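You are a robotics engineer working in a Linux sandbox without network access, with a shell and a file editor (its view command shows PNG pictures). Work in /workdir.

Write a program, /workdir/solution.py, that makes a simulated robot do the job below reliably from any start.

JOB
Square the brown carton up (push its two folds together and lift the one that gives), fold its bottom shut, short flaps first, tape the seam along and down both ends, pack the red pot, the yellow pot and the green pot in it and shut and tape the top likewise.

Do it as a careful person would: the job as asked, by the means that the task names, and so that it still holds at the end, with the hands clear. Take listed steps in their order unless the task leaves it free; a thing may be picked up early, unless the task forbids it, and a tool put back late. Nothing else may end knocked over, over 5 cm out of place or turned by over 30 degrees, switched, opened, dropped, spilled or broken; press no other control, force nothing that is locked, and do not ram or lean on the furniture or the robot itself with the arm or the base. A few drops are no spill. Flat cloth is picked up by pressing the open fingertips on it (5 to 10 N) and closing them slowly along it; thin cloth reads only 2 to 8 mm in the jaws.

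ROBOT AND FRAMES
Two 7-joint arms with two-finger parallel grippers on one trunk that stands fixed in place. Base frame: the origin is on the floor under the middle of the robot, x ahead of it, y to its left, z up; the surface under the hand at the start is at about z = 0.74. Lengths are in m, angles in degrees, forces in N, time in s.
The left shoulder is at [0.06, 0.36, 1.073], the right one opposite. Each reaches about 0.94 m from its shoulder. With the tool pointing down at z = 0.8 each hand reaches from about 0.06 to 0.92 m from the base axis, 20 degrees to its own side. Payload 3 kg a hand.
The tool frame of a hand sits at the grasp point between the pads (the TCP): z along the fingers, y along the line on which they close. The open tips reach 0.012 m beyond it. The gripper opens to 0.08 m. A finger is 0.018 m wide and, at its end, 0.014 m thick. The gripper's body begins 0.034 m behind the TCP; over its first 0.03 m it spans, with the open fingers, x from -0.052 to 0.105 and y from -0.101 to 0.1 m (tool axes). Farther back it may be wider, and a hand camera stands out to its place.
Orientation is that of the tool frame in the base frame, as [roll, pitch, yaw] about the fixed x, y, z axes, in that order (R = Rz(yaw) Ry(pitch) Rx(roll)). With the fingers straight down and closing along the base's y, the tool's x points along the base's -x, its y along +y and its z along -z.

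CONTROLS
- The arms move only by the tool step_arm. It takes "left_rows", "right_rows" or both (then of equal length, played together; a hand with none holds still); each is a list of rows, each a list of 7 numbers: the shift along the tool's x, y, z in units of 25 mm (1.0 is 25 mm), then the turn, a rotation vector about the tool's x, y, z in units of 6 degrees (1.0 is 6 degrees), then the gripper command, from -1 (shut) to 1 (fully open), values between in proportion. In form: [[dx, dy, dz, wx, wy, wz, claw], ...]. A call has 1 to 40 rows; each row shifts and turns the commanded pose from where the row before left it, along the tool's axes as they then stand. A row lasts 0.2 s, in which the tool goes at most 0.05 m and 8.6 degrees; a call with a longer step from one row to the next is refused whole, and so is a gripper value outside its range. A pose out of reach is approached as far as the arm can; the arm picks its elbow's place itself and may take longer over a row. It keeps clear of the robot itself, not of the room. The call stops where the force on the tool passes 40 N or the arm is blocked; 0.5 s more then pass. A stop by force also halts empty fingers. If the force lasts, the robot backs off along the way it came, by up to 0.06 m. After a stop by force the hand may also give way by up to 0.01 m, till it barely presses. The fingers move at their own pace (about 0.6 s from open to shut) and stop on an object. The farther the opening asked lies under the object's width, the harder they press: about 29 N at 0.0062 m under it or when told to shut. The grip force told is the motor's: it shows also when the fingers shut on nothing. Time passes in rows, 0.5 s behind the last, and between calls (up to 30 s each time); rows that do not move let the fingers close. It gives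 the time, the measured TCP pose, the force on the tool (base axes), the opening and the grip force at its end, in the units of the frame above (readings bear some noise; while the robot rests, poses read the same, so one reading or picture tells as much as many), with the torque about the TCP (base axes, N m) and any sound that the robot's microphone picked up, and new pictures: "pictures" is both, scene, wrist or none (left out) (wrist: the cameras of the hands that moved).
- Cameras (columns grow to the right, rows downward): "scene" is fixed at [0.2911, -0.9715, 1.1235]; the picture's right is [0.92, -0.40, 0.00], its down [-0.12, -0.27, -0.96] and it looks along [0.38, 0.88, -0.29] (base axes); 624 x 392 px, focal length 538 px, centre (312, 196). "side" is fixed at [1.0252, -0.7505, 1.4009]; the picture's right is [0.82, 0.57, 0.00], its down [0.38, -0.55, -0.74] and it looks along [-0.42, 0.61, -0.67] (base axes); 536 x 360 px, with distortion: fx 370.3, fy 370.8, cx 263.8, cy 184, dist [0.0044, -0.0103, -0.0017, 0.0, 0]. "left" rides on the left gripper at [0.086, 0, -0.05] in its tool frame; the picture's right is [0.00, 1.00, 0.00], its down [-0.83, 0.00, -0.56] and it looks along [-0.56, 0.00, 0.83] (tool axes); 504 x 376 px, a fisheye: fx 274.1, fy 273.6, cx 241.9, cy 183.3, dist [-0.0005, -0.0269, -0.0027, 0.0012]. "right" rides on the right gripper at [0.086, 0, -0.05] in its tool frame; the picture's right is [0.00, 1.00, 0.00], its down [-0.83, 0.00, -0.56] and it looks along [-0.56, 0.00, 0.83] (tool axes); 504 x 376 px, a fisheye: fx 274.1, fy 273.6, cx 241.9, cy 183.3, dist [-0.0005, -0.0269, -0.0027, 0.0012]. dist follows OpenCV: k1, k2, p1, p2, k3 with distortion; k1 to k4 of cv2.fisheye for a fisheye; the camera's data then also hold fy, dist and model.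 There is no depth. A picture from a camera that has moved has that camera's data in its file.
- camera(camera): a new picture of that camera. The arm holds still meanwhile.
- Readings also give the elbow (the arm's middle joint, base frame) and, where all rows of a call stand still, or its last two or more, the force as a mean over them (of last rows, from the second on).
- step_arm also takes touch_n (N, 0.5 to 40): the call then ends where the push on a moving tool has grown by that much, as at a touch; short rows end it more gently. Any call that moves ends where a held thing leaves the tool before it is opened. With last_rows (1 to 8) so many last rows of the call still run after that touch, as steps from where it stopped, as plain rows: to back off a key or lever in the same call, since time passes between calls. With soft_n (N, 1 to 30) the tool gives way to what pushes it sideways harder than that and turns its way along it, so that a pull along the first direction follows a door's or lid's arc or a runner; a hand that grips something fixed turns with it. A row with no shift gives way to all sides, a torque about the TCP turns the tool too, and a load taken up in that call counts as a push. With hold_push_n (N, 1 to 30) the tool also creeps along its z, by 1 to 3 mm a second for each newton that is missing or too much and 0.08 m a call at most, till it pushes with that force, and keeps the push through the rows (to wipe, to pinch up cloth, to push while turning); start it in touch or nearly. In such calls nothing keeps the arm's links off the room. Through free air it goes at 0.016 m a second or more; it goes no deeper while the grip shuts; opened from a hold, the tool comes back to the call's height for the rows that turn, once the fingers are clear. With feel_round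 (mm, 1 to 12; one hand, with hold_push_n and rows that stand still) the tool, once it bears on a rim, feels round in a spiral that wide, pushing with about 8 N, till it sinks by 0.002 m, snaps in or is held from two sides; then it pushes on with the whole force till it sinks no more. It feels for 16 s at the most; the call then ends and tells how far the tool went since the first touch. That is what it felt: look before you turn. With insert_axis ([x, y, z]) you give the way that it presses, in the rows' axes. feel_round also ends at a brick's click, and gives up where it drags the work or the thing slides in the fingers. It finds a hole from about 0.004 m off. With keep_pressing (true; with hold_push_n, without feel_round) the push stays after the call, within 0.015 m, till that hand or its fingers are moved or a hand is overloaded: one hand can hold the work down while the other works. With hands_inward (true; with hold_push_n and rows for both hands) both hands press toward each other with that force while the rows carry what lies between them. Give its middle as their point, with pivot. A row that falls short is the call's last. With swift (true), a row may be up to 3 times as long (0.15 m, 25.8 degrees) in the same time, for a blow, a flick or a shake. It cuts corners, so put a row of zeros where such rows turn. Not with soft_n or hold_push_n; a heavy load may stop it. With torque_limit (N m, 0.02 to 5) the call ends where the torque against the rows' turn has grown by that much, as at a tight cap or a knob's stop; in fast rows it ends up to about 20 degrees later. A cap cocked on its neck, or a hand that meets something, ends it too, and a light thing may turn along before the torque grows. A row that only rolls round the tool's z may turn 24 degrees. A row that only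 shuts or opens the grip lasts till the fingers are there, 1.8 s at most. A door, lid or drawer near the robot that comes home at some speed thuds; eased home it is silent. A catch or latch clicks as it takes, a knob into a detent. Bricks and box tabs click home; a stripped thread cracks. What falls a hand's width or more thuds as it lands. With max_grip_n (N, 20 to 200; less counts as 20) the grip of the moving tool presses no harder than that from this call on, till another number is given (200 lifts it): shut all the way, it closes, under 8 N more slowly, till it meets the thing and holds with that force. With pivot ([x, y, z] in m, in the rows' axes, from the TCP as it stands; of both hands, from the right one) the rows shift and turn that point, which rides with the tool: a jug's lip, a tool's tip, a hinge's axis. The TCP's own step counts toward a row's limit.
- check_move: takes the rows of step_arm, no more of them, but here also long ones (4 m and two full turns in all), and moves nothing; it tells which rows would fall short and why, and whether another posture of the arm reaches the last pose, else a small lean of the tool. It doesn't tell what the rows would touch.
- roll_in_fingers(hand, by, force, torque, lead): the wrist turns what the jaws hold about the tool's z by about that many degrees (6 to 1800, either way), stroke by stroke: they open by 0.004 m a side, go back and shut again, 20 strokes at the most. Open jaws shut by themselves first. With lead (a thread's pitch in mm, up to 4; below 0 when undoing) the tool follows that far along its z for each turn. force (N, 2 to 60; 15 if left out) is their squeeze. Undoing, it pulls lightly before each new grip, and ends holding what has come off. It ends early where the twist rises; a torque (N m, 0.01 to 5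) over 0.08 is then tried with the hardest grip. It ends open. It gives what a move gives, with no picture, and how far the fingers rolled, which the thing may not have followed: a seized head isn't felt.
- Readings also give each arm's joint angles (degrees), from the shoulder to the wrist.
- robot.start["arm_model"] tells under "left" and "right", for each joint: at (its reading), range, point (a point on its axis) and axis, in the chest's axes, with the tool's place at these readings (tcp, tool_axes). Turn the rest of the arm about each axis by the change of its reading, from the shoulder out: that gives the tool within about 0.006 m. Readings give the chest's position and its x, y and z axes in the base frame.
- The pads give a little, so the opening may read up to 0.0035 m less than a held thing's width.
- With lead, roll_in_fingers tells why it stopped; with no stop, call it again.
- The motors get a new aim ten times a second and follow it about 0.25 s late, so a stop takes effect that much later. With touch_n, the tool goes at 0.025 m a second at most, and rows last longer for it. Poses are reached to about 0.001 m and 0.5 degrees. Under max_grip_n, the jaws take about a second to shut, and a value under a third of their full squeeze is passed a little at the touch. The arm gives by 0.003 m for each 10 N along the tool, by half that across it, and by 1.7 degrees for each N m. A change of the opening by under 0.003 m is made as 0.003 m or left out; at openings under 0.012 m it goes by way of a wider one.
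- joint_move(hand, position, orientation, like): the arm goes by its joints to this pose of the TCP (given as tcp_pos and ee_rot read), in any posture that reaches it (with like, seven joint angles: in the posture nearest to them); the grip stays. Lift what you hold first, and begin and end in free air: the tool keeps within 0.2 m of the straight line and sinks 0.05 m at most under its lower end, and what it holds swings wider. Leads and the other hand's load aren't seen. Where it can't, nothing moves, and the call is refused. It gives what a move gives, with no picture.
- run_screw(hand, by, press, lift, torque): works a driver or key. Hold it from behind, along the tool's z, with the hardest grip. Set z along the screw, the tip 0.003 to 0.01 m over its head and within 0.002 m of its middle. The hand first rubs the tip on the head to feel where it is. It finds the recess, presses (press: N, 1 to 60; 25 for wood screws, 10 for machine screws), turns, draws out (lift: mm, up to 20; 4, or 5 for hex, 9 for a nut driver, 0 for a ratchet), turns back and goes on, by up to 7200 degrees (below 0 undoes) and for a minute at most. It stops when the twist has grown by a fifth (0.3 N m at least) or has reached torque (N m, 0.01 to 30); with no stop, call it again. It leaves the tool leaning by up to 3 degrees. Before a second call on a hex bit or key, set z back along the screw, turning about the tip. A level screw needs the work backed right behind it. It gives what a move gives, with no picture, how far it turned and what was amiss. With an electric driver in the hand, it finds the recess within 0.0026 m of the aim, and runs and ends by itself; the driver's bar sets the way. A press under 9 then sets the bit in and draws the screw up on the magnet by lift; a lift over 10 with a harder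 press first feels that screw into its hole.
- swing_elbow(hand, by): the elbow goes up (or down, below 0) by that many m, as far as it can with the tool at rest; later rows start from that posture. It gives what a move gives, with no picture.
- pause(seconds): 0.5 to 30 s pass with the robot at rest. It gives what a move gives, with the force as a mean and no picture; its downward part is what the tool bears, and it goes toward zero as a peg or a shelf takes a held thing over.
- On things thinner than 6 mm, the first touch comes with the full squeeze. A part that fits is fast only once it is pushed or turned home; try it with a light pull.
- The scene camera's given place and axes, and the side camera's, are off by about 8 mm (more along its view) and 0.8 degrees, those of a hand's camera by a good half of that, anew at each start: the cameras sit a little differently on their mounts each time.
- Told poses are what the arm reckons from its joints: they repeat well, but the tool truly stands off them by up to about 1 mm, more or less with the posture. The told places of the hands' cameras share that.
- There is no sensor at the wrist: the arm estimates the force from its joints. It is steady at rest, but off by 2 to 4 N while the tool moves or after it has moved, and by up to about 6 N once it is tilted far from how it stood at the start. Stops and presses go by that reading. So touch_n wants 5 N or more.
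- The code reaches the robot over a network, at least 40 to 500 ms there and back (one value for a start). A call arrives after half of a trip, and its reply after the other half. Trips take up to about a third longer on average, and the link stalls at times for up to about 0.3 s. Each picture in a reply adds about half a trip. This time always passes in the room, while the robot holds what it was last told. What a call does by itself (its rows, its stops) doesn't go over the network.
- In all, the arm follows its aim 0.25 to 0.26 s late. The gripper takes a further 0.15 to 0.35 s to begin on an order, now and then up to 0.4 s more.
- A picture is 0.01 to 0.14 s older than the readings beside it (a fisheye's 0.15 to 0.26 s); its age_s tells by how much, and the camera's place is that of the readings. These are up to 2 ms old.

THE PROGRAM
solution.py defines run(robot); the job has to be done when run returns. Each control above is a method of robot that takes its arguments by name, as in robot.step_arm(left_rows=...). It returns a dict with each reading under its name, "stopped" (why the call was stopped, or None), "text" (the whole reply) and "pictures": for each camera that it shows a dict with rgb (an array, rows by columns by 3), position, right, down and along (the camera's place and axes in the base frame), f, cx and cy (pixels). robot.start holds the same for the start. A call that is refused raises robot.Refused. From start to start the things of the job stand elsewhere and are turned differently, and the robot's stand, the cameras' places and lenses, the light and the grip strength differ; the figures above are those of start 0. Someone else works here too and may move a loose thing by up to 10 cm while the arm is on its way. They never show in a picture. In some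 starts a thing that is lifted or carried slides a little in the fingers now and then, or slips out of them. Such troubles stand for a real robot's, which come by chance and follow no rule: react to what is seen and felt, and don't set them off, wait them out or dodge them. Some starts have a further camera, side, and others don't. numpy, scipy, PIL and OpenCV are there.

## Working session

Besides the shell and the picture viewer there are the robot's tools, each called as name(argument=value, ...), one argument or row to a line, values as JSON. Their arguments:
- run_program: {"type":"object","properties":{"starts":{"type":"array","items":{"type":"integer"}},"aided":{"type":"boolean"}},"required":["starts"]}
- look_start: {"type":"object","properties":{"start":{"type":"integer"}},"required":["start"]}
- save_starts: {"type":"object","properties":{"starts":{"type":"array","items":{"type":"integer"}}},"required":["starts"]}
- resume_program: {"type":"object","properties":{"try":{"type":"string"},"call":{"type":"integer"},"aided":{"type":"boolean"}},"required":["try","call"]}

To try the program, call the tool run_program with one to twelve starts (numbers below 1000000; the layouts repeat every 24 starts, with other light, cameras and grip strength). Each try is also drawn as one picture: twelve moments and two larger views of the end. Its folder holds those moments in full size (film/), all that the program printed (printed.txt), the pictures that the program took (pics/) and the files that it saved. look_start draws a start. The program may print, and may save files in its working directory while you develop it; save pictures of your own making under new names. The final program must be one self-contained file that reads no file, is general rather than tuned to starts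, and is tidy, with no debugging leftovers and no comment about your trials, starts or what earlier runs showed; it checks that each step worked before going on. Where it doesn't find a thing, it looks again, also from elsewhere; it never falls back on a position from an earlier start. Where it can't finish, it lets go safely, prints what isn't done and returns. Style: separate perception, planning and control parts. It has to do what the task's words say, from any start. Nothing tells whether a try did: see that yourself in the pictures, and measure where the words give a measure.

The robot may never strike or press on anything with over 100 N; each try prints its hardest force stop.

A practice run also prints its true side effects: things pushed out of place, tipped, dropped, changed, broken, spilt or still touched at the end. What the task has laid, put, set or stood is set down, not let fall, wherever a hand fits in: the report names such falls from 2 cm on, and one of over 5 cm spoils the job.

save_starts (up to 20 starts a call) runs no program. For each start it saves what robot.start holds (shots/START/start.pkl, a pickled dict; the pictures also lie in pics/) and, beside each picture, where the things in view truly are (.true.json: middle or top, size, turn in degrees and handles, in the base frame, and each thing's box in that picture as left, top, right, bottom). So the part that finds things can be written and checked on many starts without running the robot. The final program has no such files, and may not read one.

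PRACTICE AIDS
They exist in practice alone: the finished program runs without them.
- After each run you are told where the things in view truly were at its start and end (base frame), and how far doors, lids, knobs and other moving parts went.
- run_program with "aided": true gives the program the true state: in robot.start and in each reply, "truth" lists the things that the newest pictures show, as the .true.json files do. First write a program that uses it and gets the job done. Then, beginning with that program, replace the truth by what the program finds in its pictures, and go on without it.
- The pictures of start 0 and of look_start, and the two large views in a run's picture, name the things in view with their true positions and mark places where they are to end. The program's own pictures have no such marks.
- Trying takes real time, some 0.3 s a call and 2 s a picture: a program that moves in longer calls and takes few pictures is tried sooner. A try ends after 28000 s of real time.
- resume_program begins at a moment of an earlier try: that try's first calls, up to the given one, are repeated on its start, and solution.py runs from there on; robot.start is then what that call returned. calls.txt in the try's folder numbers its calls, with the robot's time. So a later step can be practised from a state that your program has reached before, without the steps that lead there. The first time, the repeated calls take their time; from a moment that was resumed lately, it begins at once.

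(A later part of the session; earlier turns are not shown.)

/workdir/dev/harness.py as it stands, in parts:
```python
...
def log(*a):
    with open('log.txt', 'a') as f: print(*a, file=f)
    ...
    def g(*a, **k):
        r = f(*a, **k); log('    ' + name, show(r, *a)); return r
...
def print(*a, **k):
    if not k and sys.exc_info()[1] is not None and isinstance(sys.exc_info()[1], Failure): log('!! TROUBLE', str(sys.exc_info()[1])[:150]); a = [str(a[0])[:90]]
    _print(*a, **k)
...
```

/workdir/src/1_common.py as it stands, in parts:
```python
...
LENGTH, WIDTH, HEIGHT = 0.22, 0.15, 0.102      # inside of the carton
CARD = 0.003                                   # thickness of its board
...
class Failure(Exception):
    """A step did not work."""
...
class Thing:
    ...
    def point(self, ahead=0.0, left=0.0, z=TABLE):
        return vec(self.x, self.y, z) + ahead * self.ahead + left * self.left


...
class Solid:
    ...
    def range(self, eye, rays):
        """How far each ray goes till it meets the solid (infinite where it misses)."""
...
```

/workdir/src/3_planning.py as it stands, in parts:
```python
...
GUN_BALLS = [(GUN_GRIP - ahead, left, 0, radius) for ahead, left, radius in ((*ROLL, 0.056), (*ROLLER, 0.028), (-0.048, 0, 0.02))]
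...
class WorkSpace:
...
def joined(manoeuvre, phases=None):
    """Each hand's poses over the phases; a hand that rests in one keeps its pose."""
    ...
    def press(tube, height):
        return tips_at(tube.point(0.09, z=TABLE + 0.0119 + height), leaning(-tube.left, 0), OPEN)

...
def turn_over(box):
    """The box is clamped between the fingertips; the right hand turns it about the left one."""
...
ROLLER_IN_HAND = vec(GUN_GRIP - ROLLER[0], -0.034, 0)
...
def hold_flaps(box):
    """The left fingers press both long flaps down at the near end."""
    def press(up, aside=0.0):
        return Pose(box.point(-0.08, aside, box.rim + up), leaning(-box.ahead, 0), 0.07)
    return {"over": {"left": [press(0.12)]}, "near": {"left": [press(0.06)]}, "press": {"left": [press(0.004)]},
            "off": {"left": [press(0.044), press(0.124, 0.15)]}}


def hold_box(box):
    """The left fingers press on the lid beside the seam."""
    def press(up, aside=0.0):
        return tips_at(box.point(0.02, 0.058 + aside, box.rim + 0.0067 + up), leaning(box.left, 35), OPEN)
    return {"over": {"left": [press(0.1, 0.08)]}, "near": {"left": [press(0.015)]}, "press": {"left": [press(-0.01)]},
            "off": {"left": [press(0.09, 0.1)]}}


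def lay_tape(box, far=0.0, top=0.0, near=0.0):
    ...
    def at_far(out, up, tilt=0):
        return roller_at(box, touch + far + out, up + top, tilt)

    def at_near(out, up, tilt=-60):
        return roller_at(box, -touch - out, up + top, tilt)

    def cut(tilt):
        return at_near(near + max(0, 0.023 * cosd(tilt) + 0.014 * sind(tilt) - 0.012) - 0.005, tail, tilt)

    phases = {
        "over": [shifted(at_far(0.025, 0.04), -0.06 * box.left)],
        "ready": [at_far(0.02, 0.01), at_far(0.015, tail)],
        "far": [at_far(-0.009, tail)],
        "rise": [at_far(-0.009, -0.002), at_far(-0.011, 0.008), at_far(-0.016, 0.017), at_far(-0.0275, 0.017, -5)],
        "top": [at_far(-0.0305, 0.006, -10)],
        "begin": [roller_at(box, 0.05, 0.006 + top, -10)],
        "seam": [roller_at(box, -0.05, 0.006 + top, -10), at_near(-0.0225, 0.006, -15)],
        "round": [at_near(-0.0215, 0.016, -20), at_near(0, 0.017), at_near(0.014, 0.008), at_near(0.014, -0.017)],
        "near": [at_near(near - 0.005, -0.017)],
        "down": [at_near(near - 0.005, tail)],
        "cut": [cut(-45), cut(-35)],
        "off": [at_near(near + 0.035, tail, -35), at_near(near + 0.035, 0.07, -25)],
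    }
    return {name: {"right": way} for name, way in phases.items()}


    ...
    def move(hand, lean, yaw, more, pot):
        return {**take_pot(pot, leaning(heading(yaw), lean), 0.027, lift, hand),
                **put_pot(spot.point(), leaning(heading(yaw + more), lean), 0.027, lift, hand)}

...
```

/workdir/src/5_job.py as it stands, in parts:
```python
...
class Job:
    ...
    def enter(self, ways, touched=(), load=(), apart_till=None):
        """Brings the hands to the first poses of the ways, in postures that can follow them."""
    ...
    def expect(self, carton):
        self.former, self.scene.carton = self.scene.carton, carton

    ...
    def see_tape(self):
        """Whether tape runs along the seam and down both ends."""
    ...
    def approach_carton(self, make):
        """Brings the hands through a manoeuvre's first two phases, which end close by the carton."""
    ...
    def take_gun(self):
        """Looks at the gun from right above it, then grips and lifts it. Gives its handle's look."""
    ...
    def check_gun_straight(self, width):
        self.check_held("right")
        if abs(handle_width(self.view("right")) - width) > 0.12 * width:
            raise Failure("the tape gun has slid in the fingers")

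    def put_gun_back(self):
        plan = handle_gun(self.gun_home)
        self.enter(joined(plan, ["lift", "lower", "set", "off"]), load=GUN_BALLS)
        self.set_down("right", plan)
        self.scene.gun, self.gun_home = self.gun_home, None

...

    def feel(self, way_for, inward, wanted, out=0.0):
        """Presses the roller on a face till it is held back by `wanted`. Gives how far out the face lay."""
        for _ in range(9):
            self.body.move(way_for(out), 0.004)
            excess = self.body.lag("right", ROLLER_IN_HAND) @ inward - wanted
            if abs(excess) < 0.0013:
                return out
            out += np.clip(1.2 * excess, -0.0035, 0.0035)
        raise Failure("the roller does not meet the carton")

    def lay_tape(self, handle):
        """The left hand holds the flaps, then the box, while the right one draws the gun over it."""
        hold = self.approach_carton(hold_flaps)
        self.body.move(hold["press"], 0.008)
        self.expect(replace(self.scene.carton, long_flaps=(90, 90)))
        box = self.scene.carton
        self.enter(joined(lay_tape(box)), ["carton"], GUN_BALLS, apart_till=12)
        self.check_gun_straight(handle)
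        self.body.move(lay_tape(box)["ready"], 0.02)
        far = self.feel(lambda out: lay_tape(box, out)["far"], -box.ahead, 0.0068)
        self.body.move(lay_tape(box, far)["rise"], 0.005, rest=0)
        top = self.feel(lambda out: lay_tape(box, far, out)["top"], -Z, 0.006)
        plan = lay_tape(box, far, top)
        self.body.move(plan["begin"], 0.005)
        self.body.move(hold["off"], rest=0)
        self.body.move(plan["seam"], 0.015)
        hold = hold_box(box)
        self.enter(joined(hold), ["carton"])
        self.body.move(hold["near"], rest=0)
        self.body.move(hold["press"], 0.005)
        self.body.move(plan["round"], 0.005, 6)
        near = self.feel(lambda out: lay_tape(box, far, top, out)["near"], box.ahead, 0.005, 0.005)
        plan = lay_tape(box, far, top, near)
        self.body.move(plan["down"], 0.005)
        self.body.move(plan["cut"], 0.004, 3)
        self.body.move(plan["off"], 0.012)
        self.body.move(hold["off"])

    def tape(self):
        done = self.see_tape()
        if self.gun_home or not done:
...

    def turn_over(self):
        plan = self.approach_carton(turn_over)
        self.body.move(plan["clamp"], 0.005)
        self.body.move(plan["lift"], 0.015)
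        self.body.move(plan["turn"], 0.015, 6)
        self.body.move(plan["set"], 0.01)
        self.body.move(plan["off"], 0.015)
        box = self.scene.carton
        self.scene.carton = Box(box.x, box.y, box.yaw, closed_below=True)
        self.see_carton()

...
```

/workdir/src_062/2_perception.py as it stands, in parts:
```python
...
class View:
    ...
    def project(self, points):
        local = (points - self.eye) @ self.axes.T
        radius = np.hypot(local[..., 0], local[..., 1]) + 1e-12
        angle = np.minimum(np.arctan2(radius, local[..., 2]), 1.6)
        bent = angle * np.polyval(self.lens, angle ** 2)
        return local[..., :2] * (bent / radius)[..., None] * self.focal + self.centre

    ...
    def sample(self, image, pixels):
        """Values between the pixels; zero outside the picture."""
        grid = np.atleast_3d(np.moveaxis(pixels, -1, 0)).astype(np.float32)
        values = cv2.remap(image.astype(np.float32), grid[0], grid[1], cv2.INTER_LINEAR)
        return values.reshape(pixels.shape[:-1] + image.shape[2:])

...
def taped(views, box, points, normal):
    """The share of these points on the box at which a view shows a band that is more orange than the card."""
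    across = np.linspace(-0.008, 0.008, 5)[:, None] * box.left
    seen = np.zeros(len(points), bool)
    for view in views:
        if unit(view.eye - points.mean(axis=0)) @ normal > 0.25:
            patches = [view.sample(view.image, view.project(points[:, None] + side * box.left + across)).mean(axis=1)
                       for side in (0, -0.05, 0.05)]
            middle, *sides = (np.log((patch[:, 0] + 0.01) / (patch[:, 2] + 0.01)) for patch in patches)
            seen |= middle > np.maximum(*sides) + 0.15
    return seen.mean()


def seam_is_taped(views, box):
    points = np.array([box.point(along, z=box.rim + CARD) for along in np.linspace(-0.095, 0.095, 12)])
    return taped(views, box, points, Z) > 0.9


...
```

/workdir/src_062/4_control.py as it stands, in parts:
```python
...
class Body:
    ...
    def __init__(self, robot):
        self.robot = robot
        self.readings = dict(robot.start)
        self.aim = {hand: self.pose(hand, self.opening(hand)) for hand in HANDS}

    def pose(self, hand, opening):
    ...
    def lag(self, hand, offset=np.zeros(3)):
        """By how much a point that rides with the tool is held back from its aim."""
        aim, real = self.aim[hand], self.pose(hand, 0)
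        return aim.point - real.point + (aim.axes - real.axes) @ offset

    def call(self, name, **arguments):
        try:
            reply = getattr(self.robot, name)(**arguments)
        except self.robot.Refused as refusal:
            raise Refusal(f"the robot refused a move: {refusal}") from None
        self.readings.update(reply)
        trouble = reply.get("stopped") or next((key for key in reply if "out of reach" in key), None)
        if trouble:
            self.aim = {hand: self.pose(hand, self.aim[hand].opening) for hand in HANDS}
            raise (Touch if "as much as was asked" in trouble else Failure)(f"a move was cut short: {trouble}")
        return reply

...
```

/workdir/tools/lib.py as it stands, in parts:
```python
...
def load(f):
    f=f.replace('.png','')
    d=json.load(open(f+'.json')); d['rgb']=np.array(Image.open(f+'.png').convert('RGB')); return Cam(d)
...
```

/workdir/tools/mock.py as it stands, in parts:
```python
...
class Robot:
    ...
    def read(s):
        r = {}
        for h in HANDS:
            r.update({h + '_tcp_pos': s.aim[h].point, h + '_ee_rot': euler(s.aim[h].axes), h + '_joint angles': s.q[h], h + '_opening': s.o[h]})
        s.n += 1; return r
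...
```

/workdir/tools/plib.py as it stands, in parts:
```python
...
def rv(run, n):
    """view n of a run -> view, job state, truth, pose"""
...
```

View /workdir/v/s.png

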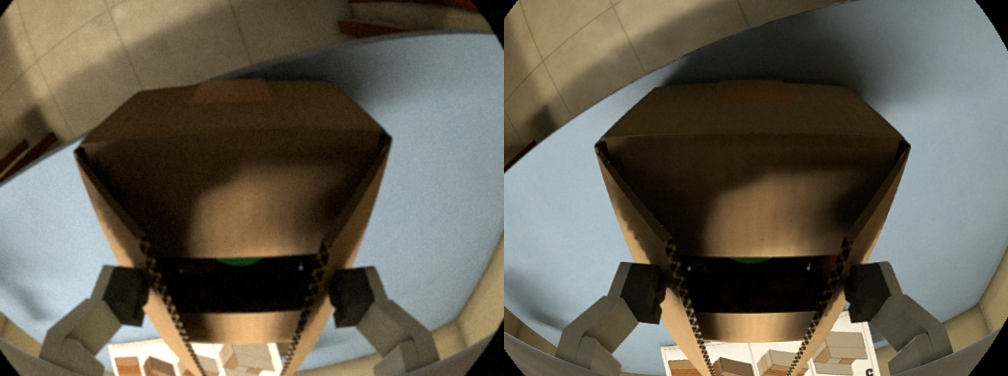

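```bash
cd /workdir && for d in runs/060_start27 runs/063_start{34,39,41,28,42}; do echo "## $d"; grep -B3 -A1 '\["cut"\]' $d/log.txt | head -11 | grep -v '^--' | sed -e 's/^ #[0-9]* [0-9]*s //' -e 's/, 0.0.*F\[/ F[/' | tr -s ' ' | cut -c1-75 | paste -sd'|' | sed 's/way_for(out)/w/g; s/roller//g' | cut -c1-520; done
```

```text
## runs/060_start27
w F[-4 4 -4] o22.1 [ 1.4 0.4 -0.7] |w F[-7 6 -2] o22.1 [ 3.5 -1.5 0.9] rip |["down"] F[-8 5 -2] o22.1 [ 3.1 -1.3 0.4] rip |["cut"] F[-5 4 -3] o22.7 [ 1.6 -0.9 0.2] snap |["off"] F[-5 3 -4] o22.5 [0.2 1. 0. ] 
## runs/063_start34
["round"] F[-1 2 -2] o22.0 [1. 0.4 0. ] |w F[-5 5 -1] o22.0 [ 3.9 -1. 1.2] rip |["down"] F[-3 2 -1] o22.0 [ 2.8 -0.8 0.3] rip |["cut"] F[-5 3 -1] o22.8 [ 2.1 -0.2 0.4] snap |["off"] F[-1 2 -1] o22.4 [ 0.1 0.3 -0.3] |w F[-5 3 -1] o22.0 [ 2.5 -1.7 0.8] rip |w F[-6 4 -0] o22.0 [ 3.6 -2.5 0.8] |["down"] F[-5 4 -1] o22.0 [ 2.6 -2.7 0.3] rip |["cut"] F[-4 3 -2] o22.8 [ 1.8 -0.4 0.5] snap |["off"] F[0 2 -2] o22.4 [-0.3 0.4 -0.4] 
## runs/063_start39
w F[-6 3 -4] o22.1 [ 2.8 -1. 0.6] rip |w F[-7 3 -3] o22.3 [ 3.5 -1.8 0.9] |["down"] F[-5 2 -3] o22.3 [ 2.5 -1.9 1.1] rip |["cut"] F[-4 4 -4] o22.9 [ 1.6 -0.7 0.3] snap |["off"] F[-1 1 -6] o22.3 [-0.2 0.4 -0.5] |w F[-4 2 -4] o21.8 [ 2.1 -1.3 -0.3] rip |w F[-6 2 -4] o22.1 [ 3.9 -2. 0.5] |["down"] F[-6 3 -2] o22.1 [ 2.6 -2.4 -0. ] rip |["cut"] F[-5 2 -5] o22.5 [ 2.9 -1.4 -0.1] snap, rip, snap |["off"] F[-1 0 -4] o22.1 [ 0. -0.1 -1.1] 
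## runs/063_start41
w F[-5 -0 -4] o22.0 [ 3.1 -1.3 -0. ] rip |w F[-6 0 -4] o22.0 [ 4.2 -1.9 0.1] |["down"] F[-4 -1 -3] o22.0 [ 3.3 -1.7 -0.1] rip |["cut"] F[-4 -2 -7] o22.6 [ 2.4 -0.8 -0.3] snap |["off"] F[-1 -2 -6] o22.0 [ 0.8 0.6 -0.7] |w F[-4 -3 -5] o22.0 [ 2.6 -1.7 0.1] |w F[-6 -2 -5] o22.0 [ 3.3 -2.3 -0.2] rip |["down"] F[-2 -2 -4] o22.2 [ 2.4 -1.3 0.2] rip |["cut"] F[-4 -3 -5] o22.6 [ 1.5 -1.1 0.5] snap, rip, snap |["off"] F[-1 -4 -6] o22.0 [ 0.7 -0.3 -0.2] 
## runs/063_start28
w F[-4 1 -6] o21.8 [ 1.8 -0.3 0.5] |w F[-6 2 -5] o21.8 [ 3.7 -1.1 1.9] rip |["down"] F[-4 3 -7] o21.8 [ 2.7 -2. 2. ] rip |["cut"] F[-5 2 -7] o22.1 [ 4.7 -2.2 1.2] snap |["off"] F[1 1 -8] o21.8 [-1. 0. 0.8] |w F[-3 -0 -8] o21.8 [ 1.8 -1. -0.1] |w F[-6 1 -6] o21.8 [ 4.5 -2.3 1. ] rip |["down"] F[-7 3 -5] o21.8 [ 4.2 -2.1 1.2] rip |["cut"] F[-8 1 -8] o22.1 [ 5.7 -2.2 1. ] snap, rip, snap, rip, snap |["off"] F[0 -1 -9] o21.8 [ 0. 0.3 -1. ] 
## runs/063_start42
w F[-2 0 -2] o21.8 [ 1.9 0.2 -0.6] |w F[-5 2 -1] o21.8 [ 4.1 -0.4 0.1] rip |["down"] F[-3 2 2] o21.8 [ 2.9 -2. -0.4] rip |["cut"] F[-7 3 -1] o22.0 [ 5. -2.7 0.3] snap |["off"] F[-0 -2 -3] o22.0 [-0.1 -0.5 -0.8] |w F[-5 0 -1] o21.8 [ 2. -0.8 -0.6] rip |w F[-7 2 -1] o21.8 [ 4.2 -1.8 0.6] |["down"] F[-6 2 -2] o21.8 [ 3.3 -2. 1.1] rip |["cut"] F[-8 2 0] o22.1 [ 5.6 -1.9 1.1] snap, rip, snap, rip, snap, r|["off"] F[-0 2 -3] o22.1 [-0.1 0.7 -0.6] 
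```

```bash
cd /workdir && cat > /tmp/a.py <<'E'
exec(open('/workdir/tools/plib.py').read())
import re
for d in sorted(glob.glob('/workdir/runs/06[0-4]_start*')):
    run,s=int(d.split('/')[-1][:3]),int(d.split('start')[1]); t=open(d+'/log.txt').read(); o=[]
    for a,b in re.findall(r'#(\d+) cam l #(\d+) cam r    taped', t):
        a,b=int(a),int(b)
        if b-a<2: continue
        for c,side in ((b,1),(a,-1)):
            v,st,T,P=rv((run,s),c); box=st['scene'].carton
            pts=np.array([box.point(side*(LENGTH/2+CARD),z=box.rim-down) for down in (0.016,0.022,0.028,0.034)])
            across=np.linspace(-0.008,0.008,9)[:,None]*box.left
            pa=[v.sample(v.image,v.project(pts[:,None]+q*box.left+across)).mean(axis=1) for q in (0,-0.047,0.047)]
            f=lambda i,j:(lambda m,l,r:(m-np.maximum(l,r)))(*[np.log((p[:,i]+.01)/(p[:,j]+.01)) for p in pa])
            o.append('%s%.0f/%.0f,%.0f'%('F' if side>0 else 'n',100*f(0,2).mean(),100*f(0,1).mean(),100*f(0,1).min()))
    print(run,s,' '.join(o))
E
python3 /tmp/a.py
```

```text
60 25 F31/16,15 n91/20,20
60 27 F20/13,12 n59/19,19
60 33 F26/15,13 n121/23,21
60 37 F24/14,13 n109/22,22
60 40 F24/15,12 n111/22,22
61 25 
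62 25 F29/15,15 n84/20,19
63 26 F27/15,14 n110/22,19 F27/15,13 n80/20,18
63 28 F28/15,14 n128/24,24 F24/14,13 n70/18,18
63 29 F29/15,14 n106/23,22 F25/14,13 n73/20,19
63 31 F26/14,13 n105/22,21 F25/15,14 n101/22,21 F23/14,14 n102/22,21 F23/15,14 n76/20,19 F23/14,13 n74/20,20
63 32 
63 34 F-4/-2,-2 n107/23,21 F-2/-0,-1 n100/23,22 F-2/0,-0 n95/24,23 F-3/-0,-1 n96/21,20 F29/15,14 n107/23,21 F-3/-1,-1 n95/22,20 F-2/-1,-2 n90/21,20 F-1/-2,-2 n87/21,17
63 35 
63 36 F29/16,15 n82/20,19 F33/17,16 n86/21,20
63 38 F26/14,14 n115/23,22 F16/13,11 n81/20,19 F16/13,13 n87/20,19
63 39 F24/14,13 n126/25,23 F21/14,13 n94/22,20
63 41 F-0/0,-0 n112/24,22 F0/-0,-1 n111/25,21 F28/14,14 n95/23,22 F23/14,13 n39/15,14
63 42 F27/15,15 n110/24,23 F13/11,11 n82/21,21 F11/11,11 n75/20,20 F11/11,11 n74/20,19 F10/11,10 n73/20,19 F10/11,10 n76/20,19 F10/11,10 n74/20,19 F10/11,10 n75/20,19 F10/11,10 n74/20,20
64 41 F28/14,13 n105/24,21
```

```bash
cd /workdir && python3 - <<'E'
p='src/2_perception.py'; s=open(p).read()
s=s.replace("np.log((patch[:, 0] + 0.01) / (patch[:, 2] + 0.01)) for patch in patches)\n            seen |= middle > np.maximum(*sides) + 0.15",
"np.log((patch[:, 0] + 0.01) / (patch[:, 1] + 0.01)) for patch in patches)\n            seen |= middle > np.maximum(*sides) + 0.055")
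s=s.replace("across = np.linspace(-0.008, 0.008, 5)[:, None] * box.left","across = np.linspace(-0.008, 0.008, 9)[:, None] * box.left")
s=s.replace("    return taped(views, box, points, Z) > 0.9","    return min(box.long_flaps) > 78 and taped(views, box, points, Z) > 0.9")
open(p,'w').write(s)

p='src/4_control.py'; s=open(p).read()
s=s.replace('''        self.readings = dict(robot.start)
''','''        self.readings = dict(robot.start)
        self.sounds = ""                # all that was heard since this was last emptied
''')
s=s.replace('''        self.readings.update(reply)
''','''        self.readings.update(reply)
        self.sounds += str(reply.get("heard", ""))
''')
open(p,'w').write(s)

p='src/3_planning.py'; s=open(p).read()
s=s.replace('''"press": {"left": [press(0.004)]},''','''"press": {"left": [press(0.0055)]},''')
s=s.replace('''        "far": [at_far(-0.009, tail)],
''','''        "back": [at_far(0.02, tail)],
        "dab": [at_far(-0.014, tail)],
        "far": [at_far(-0.009, tail)],
''')
s=s.replace('''        "cut": [cut(-45), cut(-35)],
        "off": [at_near(near + 0.035, tail, -35), at_near(near + 0.035, 0.07, -25)],''','''        "cut": [cut(tilt) for tilt in (-50, -46, -43, -40, -37, -34)],
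        "off": [at_near(near + 0.035, tail, -40), at_near(near + 0.035, 0.07, -25)],''')
open(p,'w').write(s)

p='src/5_job.py'; s=open(p).read()
old=s[s.index('    def feel(self, way_for'):s.index('    def turn_over(self):')]
new='''    def feel(self, way_for, inward, wanted, out=0.0):
        """Presses the roller on a face till it is held back by `wanted`. Gives how far out the face lay.

        The arm gives way to that push, and so does a weak grip, which the gun then prises open.
        """
        opening = self.body.opening("right")
        for _ in range(9):
            self.body.move(way_for(out), 0.004)
            prised = max(0, self.body.opening("right") - opening - 0.00022)
            excess = self.body.lag("right", ROLLER_IN_HAND) @ inward + 8 * prised - wanted
            if abs(excess) < 0.0013 + 4 * prised:
                return out
            out += np.clip(1.2 * excess, -0.0035, 0.0035)
        raise Failure("the roller does not meet the carton")

    def stick_tape(self, box):
        """Presses the tape's end on the far wall, and dabs it on if it is not heard to unroll."""
        self.body.sounds = ""
        far = self.feel(lambda out: lay_tape(box, out)["far"], -box.ahead, 0.0068)
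        plan = lay_tape(box, far)
        for pace in (0.02, 0.04, 0.04):
            if "rip" not in self.body.sounds:
                self.body.move(plan["back"], 0.01)
                self.body.move(plan["dab"], pace)
                self.body.move(plan["far"])
        if "rip" not in self.body.sounds:
            raise Failure("the tape does not stick")
        return far

    def cut_tape(self, poses):
        """Tilts the gun onto its blade till the tape is heard to part."""
        self.body.sounds = ""
        for pose in poses:
            if "snap" not in self.body.sounds:
                self.body.move({"right": [pose]}, 0.004, 3)

    def lay_tape(self):
        """The left hand holds the flaps, then the box, while the right one draws the gun over it."""
        hold = self.approach_carton(hold_flaps)
        self.body.move(hold["press"], 0.004)
        self.expect(replace(self.scene.carton, long_flaps=(90, 90)))
        box = self.scene.carton
        handle = self.take_gun()
        self.enter(joined(lay_tape(box)), ["carton"], GUN_BALLS, apart_till=14)
        self.check_gun_straight(handle)
        self.body.move(lay_tape(box)["ready"], 0.02)
        far = self.stick_tape(box)
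        self.body.move(lay_tape(box, far)["rise"], 0.005, rest=0)
        top = self.feel(lambda out: lay_tape(box, far, out)["top"], -Z, 0.006)
        plan = lay_tape(box, far, top)
        self.body.move(plan["begin"], 0.005)
        self.body.move(hold["off"], rest=0)
        self.body.move(plan["seam"], 0.015)
        hold = hold_box(box)
        self.enter(joined(hold), ["carton"])
        self.body.move(hold["near"], rest=0)
        self.body.move(hold["press"], 0.005)
        self.body.move(plan["round"], 0.005, 6)
        near = self.feel(lambda out: lay_tape(box, far, top, out)["near"], box.ahead, 0.005, 0.005)
        plan = lay_tape(box, far, top, near)
        self.body.move(plan["down"], 0.005)
        self.cut_tape(plan["cut"]["right"])
        self.body.move(plan["off"], 0.012)
        self.body.move(hold["off"])
        self.put_gun_back()

    def tape(self):
        if not self.see_tape():
            self.lay_tape()
            if not self.see_tape():
                raise Failure("the tape does not run along the seam and down both ends")
        if self.gun_home:
            self.take_gun()
            self.put_gun_back()

'''
s=s.replace(old,new); open(p,'w').write(s)
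E
./build.sh dev 7; sed -n '/#157/,/#166/p' runs/063_start32/log.txt | cut -c1-200 | head -12; grep "MOVED red ta" runs/063_start3[12]/log.txt | sed 's/.*MOVED/MOVED/' | cut -c1-100; python3 - <<'E'
import pickle,glob
for s,c in ((32,156),(32,167),(32,200),(31,223),(31,233),(31,275),(31,548)):
    fs=[f for f in sorted(glob.glob(f'/workdir/runs/063_start{s}/view*.pkl')) if int(f[-7:-4])<=c]
    T=pickle.load(open(fs[-1],'rb'))[4]; g=T['red tape gun']; print(s,c,{k:v for k,v in g.items() if k not in('name','box','boxes')})
E
```

```text
2108 solution.py
 INHAND red ta [-31.  18.  -0.] tilt 90 #157 cam r    handle_width 162.5
  #158 FAIL step_arm a move was cut short: stopped in row 4 (right hand): the held thing left the tool; the commanded pose is now the measured one
!! TROUBLE a move was cut short: stopped in row 4 (right hand): the held thing left the tool; the commanded pose is now the measured one
 #159 296s grip(hand, pose.opening) l lag[0.1 0.5 -3.2] F[-1 0 7] o79.2   G0
 #160 298s {hand: [back, shifted(back, np.clip(1.0 l lag[-0.5 -0.8 4.5] F[1 -1 -0] o79.5   
 #164 cam l #165 cam r ov0.97    find_carton B(0.6173 -0.0610 -22.0 86.9 0.0 87/86 92/92) | front [0.649, 0.01, 0.866] yaw 158.0 tilt 90 M [ 0.6175 -0.06    0.917 ] bb=53 fb=53 lb=89 rb=89 rw=88
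 #166 cam l #167 cam r ov0.60    find_gun None | [[1.014, -0.338, 0.772]] 119.0
32 156 {'centre': [0.739, -0.457, 0.969], 'size': [0.307, 0.125, 0.058], 'yaw': 10.0, 'tilt': 0, 'foot_top_z': [0.939, 0.998], 'handles': [[0.65, -0.49, 0.969]]}
32 167 {'centre': [0.97, -0.256, 0.789], 'size': [0.307, 0.125, 0.058], 'yaw': 119.0, 'tilt': 90, 'foot_top_z': [0.676, 0.903], 'handles': [[1.014, -0.338, 0.772]]}
32 200 {'centre': [0.97, -0.256, 0.789], 'size': [0.307, 0.125, 0.058], 'yaw': 119.0, 'tilt': 90, 'foot_top_z': [0.676, 0.903], 'handles': [[1.014, -0.338, 0.772]]}
31 223 {'centre': [0.778, -0.19, 1.099], 'size': [0.307, 0.125, 0.058], 'yaw': 33.0, 'tilt': 90, 'foot_top_z': [0.946, 1.253], 'handles': [[0.762, -0.183, 1.193]]}
31 233 {'centre': [0.756, -0.667, 0.769], 'size': [0.307, 0.125, 0.058], 'yaw': 74.0, 'tilt': 0, 'foot_top_z': [0.74, 0.798], 'handles': [[0.746, -0.762, 0.769]]}
31 275 {'centre': [0.755, -0.667, 0.769], 'size': [0.307, 0.125, 0.058], 'yaw': 74.0, 'tilt': 0, 'foot_top_z': [0.74, 0.798], 'handles': [[0.745, -0.761, 0.769]]}
31 548 {'centre': [0.744, -0.588, 0.769], 'size': [0.307, 0.125, 0.058], 'yaw': 28.0, 'tilt': 0, 'foot_top_z': [0.74, 0.798], 'handles': [[0.67, -0.647, 0.769]]}
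```

resume_program(
  try="063_start41",
  call=199,
  aided=true,
)

```text
start 41: the program ran to its end; ended at 753 s after 315 calls; force stops 0; side effects: none; picture: runs/065_start41/film.png
truly, at the start (base frame, m): brown carton middle [0.671, -0.167, 0.742], turned -92.0 degrees; red pot middle [0.55, 0.119, 0.76], turned -1.0 degrees; brown carton inside top [0.626, -0.165, 0.818], turned -92.0 degrees; yellow pot middle [0.502, -0.014, 0.76], turned 105.0 degrees; green pot middle [0.699, 0.071, 0.76], turned -85.0 degrees; brown carton back bottom flap middle [0.576, -0.313, 0.751], turned to 0.0 degrees (shut 90.0, open 0.0); brown carton right bottom flap middle [0.578, -0.348, 0.744], turned to -0.0 degrees (shut 90.0, open 0.0); brown carton front bottom flap middle [0.582, -0.163, 0.742], turned to 0.0 degrees (shut 90.0, open 0.0); brown carton back wall middle [0.665, -0.316, 0.751], turned to 178.0 degrees (shut 90.0, open 0.0); brown carton right wall middle [0.663, -0.352, 0.744], turned to 2.0 degrees (shut 90.0, open 0.0); brown carton left bottom flap middle [0.588, -0.128, 0.748], turned to 0.0 degrees (shut 90.0, open 0.0); brown carton left wall middle [0.672, -0.132, 0.748], turned to 2.0 degrees (shut 90.0, open 0.0); brown carton back top flap middle [0.754, -0.32, 0.751], turned to 0.0 degrees (shut 90.0, open 0.0); brown carton right top flap middle [0.748, -0.355, 0.744], turned to -0.0 degrees (shut 90.0, open 0.0); brown carton front top flap middle [0.76, -0.17, 0.742], turned to 0.0 degrees (shut 90.0, open 0.0); brown carton left top flap middle [0.757, -0.135, 0.748], turned to 0.0 degrees (shut 90.0, open 0.0)
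truly, at the end (base frame, m): brown carton middle [0.64, 0.031, 0.866], turned 159.0 degrees; red pot middle [0.566, 0.215, 0.76], turned -1.0 degrees; brown carton inside top [0.612, -0.04, 0.911], turned 159.0 degrees; yellow pot middle [0.476, 0.259, 0.76], turned 105.0 degrees; green pot middle [0.776, 0.139, 0.76], turned -85.0 degrees; brown carton right bottom flap middle [0.54, -0.014, 0.913], turned to 90.0 degrees (shut 90.0, open 0.0); brown carton front bottom flap middle [0.626, -0.004, 0.917], turned to 90.3 degrees (shut 90.0, open 0.0); brown carton back bottom flap middle [0.592, -0.074, 0.917], turned to 90.1 degrees (shut 90.0, open 0.0); brown carton right wall middle [0.505, 0.001, 0.866], turned to 87.4 degrees (shut 90.0, open 0.0); brown carton back wall middle [0.579, -0.11, 0.866], turned to 92.6 degrees (shut 90.0, open 0.0); brown carton left bottom flap middle [0.678, -0.064, 0.913], turned to 90.0 degrees (shut 90.0, open 0.0); brown carton left wall middle [0.713, -0.079, 0.866], turned to 87.4 degrees (shut 90.0, open 0.0); brown carton right top flap middle [0.505, 0.001, 0.782], turned to -0.0 degrees (shut 90.0, open 0.0); brown carton back top flap middle [0.579, -0.109, 0.778], turned to 0.8 degrees (shut 90.0, open 0.0); brown carton front top flap middle [0.639, 0.03, 0.778], turned to 1.6 degrees (shut 90.0, open 0.0); brown carton left top flap middle [0.713, -0.079, 0.782], turned to 0.0 degrees (shut 90.0, open 0.0)
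truly, parts that move: brown carton back bottom flap turns from 90 (shut) to 0 (open) degrees: 0 at the start, 0 to 90.3 on the way, 90.1 at the end; brown carton right bottom flap turns from 90 (shut) to 0 (open) degrees: -0 at the start, -0 to 90.1 on the way, 90 at the end; brown carton front bottom flap turns from 90 (shut) to 0 (open) degrees: 0 at the start, 0 to 90.3 on the way, 90.3 at the end; brown carton back wall turns from 90 (shut) to 0 (open) degrees: 178 at the start, 92.6 to 178 on the way, 92.6 at the end; brown carton right wall turns from 90 (shut) to 0 (open) degrees: 2 at the start, 2 to 87.4 on the way, 87.4 at the end; brown carton left bottom flap turns from 90 (shut) to 0 (open) degrees: 0 at the start, 0 to 90.1 on the way, 90 at the end; brown carton left wall turns from 90 (shut) to 0 (open) degrees: 2 at the start, 2 to 87.4 on the way, 87.4 at the end; brown carton back top flap turns from 90 (shut) to 0 (open) degrees: 0 at the start, 0 to 1.6 on the way, 0.8 at the end
The tape does not stick.
The tape gun has slid in the fingers.
The tape gun has slid in the fingers.
The tape does not run along the seam and down both ends.
The tape does not run along the seam and down both ends.
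FAILED 7 tape the bottom
```

```bash
cd /workdir && cut -c1-150 runs/065_start41/log.txt | grep -v "cam " | sed -n 2,44p
```

```text
 #215 316s creep(plan["grip"]) r lag[0.2 -0.2 1.0] F[0 0 -0] o60.0   
    handle_width 149.0
 #225 330s lay_tape(box)["ready"], 0.02) r lag[-0.6 0.5 1.0] F[-1 -3 -6] o22.0 roller[-0.8  0.7  1.1]  
 #226 332s way_for(out), 0.004) r lag[-2.3 1.8 0.5] F[3 -5 -6] o22.2 roller[-5.6  3.2  1.2]  
 #227 333s ["back"], 0.01) r lag[-0.8 -0.1 0.6] F[-1 -3 -5] o22.0 roller[-0.8 -0.1  0.6]  
 #228 335s ["dab"], pace) r lag[-1.5 1.3 -0.3] F[2 -5 -6] o22.6 roller[-5.   2.9  0.4]  
 #229 336s ["far"]) r lag[-0.4 -0.2 0.4] F[1 -5 -6] o22.6 roller[-1.8  0.8  0.7]  
 #230 337s ["back"], 0.01) r lag[-0.5 0.3 0.5] F[-2 -3 -4] o22.0 roller[-0.5  0.4  0.5]  
 #231 338s ["dab"], pace) r lag[-1.4 1.1 0.6] F[3 -4 -5] o22.8 roller[-4.9  2.7  1.3]  
 #232 339s ["far"]) r lag[-1.1 0.4 0.4] F[-0 -3 -5] o22.6 roller[-2.3  1.3  0.7]  
 #233 340s ["back"], 0.01) r lag[-0.9 0.1 0.4] F[-1 -2 -5] o22.0 roller[-0.8  0.3  0.4]  
 #234 341s ["dab"], pace) r lag[-1.8 1.5 0.5] F[4 -4 -6] o23.0 roller[-4.   2.4  1. ]  
 #235 342s ["far"]) r lag[-0.8 0.5 0.8] F[2 -4 -5] o22.8 roller[-0.7  0.6  0.8]  
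!! TROUBLE the tape does not stick
 #236 345s grip(hand, pose.opening) l lag[-0.9 2.2 -15.2] F[-1 -0 6] o79.4 roller[-0.9  0.6  0.9]  G0
 #237 348s {hand: [back, shifted(back, np.clip(1.0 l lag[-0.1 -0.2 0.1] F[-0 -2 -1] o79.8 roller[-0.2  0.3  0.6]  
 #238 350s {hand: [back, shifted(back, np.clip(1.0 r lag[-0.9 0.0 0.6] F[-1 -4 -6] o22.0 roller[-0.4  0.2  0.5]  
 #243 360s settle(plan["set"]) r lag[0.6 -0.1 -1.2] F[1 1 -1] o22.0 roller[ 0.7  0.1 -2.5]  
 #244 362s grip(hand, plan["off"][hand][0].opening) r lag[0.3 -0.2 -0.5] F[1 1 1] o60.0 roller[ 0.4 -0.  -0.6]  G0
 #245 364s ["off"], 0.02) r lag[0.0 0.6 -0.5] F[1 1 -1] o60.0   
 #272 393s creep(plan["grip"]) r lag[0.5 0.1 0.2] F[2 1 1] o60.0   
    handle_width 145.0
    low score 0.29 [r j5 m8@27, arms -0.065 /42]
!! TROUBLE the tape gun has slid in the fingers
 #282 407s grip(hand, pose.opening) l lag[-1.7 1.6 -15.8] F[-2 0 6] o79.2 roller[ 0.4 -0.2 -0.4]  G0
 #283 409s {hand: [back, shifted(back, np.clip(1.0 l lag[0.4 -0.3 0.2] F[-0 -0 -1] o79.6 roller[ 0.2 -0.2 -0.3]  
 #284 411s {hand: [back, shifted(back, np.clip(1.0 r lag[-0.4 0.3 0.4] F[-0 -2 -4] o22.0 roller[-0.7 -0.   0.4]  
 #290 422s settle(plan["set"]) r lag[-1.1 0.1 -0.6] F[0 1 -0] o22.0 roller[-1.1  0.2 -1.9]  
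 #291 424s grip(hand, plan["off"][hand][0].opening) r lag[-0.8 -0.2 -0.4] F[1 1 -1] o60.0 roller[-0.8 -0.1 -0.2]  G0
 #292 426s ["off"], 0.02) r lag[-0.5 0.1 0.0] F[1 2 -1] o60.0   
 #319 455s creep(plan["grip"]) r lag[0.5 0.2 0.4] F[0 -0 0] o60.0   
    handle_width 148.0
!! TROUBLE the tape gun has slid in the fingers
 #325 463s grip(hand, pose.opening) l lag[-1.2 0.9 -15.2] F[-1 0 9] o79.6 roller[ 0.2 -0.2  0.7]  G0
 #326 466s {hand: [back, shifted(back, np.clip(1.0 l lag[-0.2 -0.2 0.1] F[2 -1 0] o80.0 roller[ 0.1 -0.2  0.9]  
 #331 473s settle(plan["set"]) r lag[-0.5 0.1 -0.6] F[1 0 -2] o22.0 roller[-0.5 -0.2 -2.7]  
 #332 475s grip(hand, plan["off"][hand][0].opening) r lag[-0.5 -0.0 0.3] F[0 0 -0] o60.0 roller[-0.5 -0.3  0.2]  G0
 #333 477s ["off"], 0.02) r lag[-0.3 -0.2 -0.1] F[0 1 -0] o60.0   
 #360 504s creep(plan["grip"]) r lag[0.2 -0.3 -0.6] F[1 0 -0] o60.0   
    handle_width 148.0
    low score 0.28 [r j5 m8@27, arms -0.066 /42]
 #370 518s lay_tape(box)["ready"], 0.02) r lag[-0.0 -0.4 0.3] F[-0 -3 -4] o22.0 roller[-0.7 -0.5  0.4]  
 #371 520s way_for(out), 0.004) r lag[-2.1 1.4 -0.0] F[4 -4 -6] o22.4 roller[-4.4  2.9  0.5]  
```

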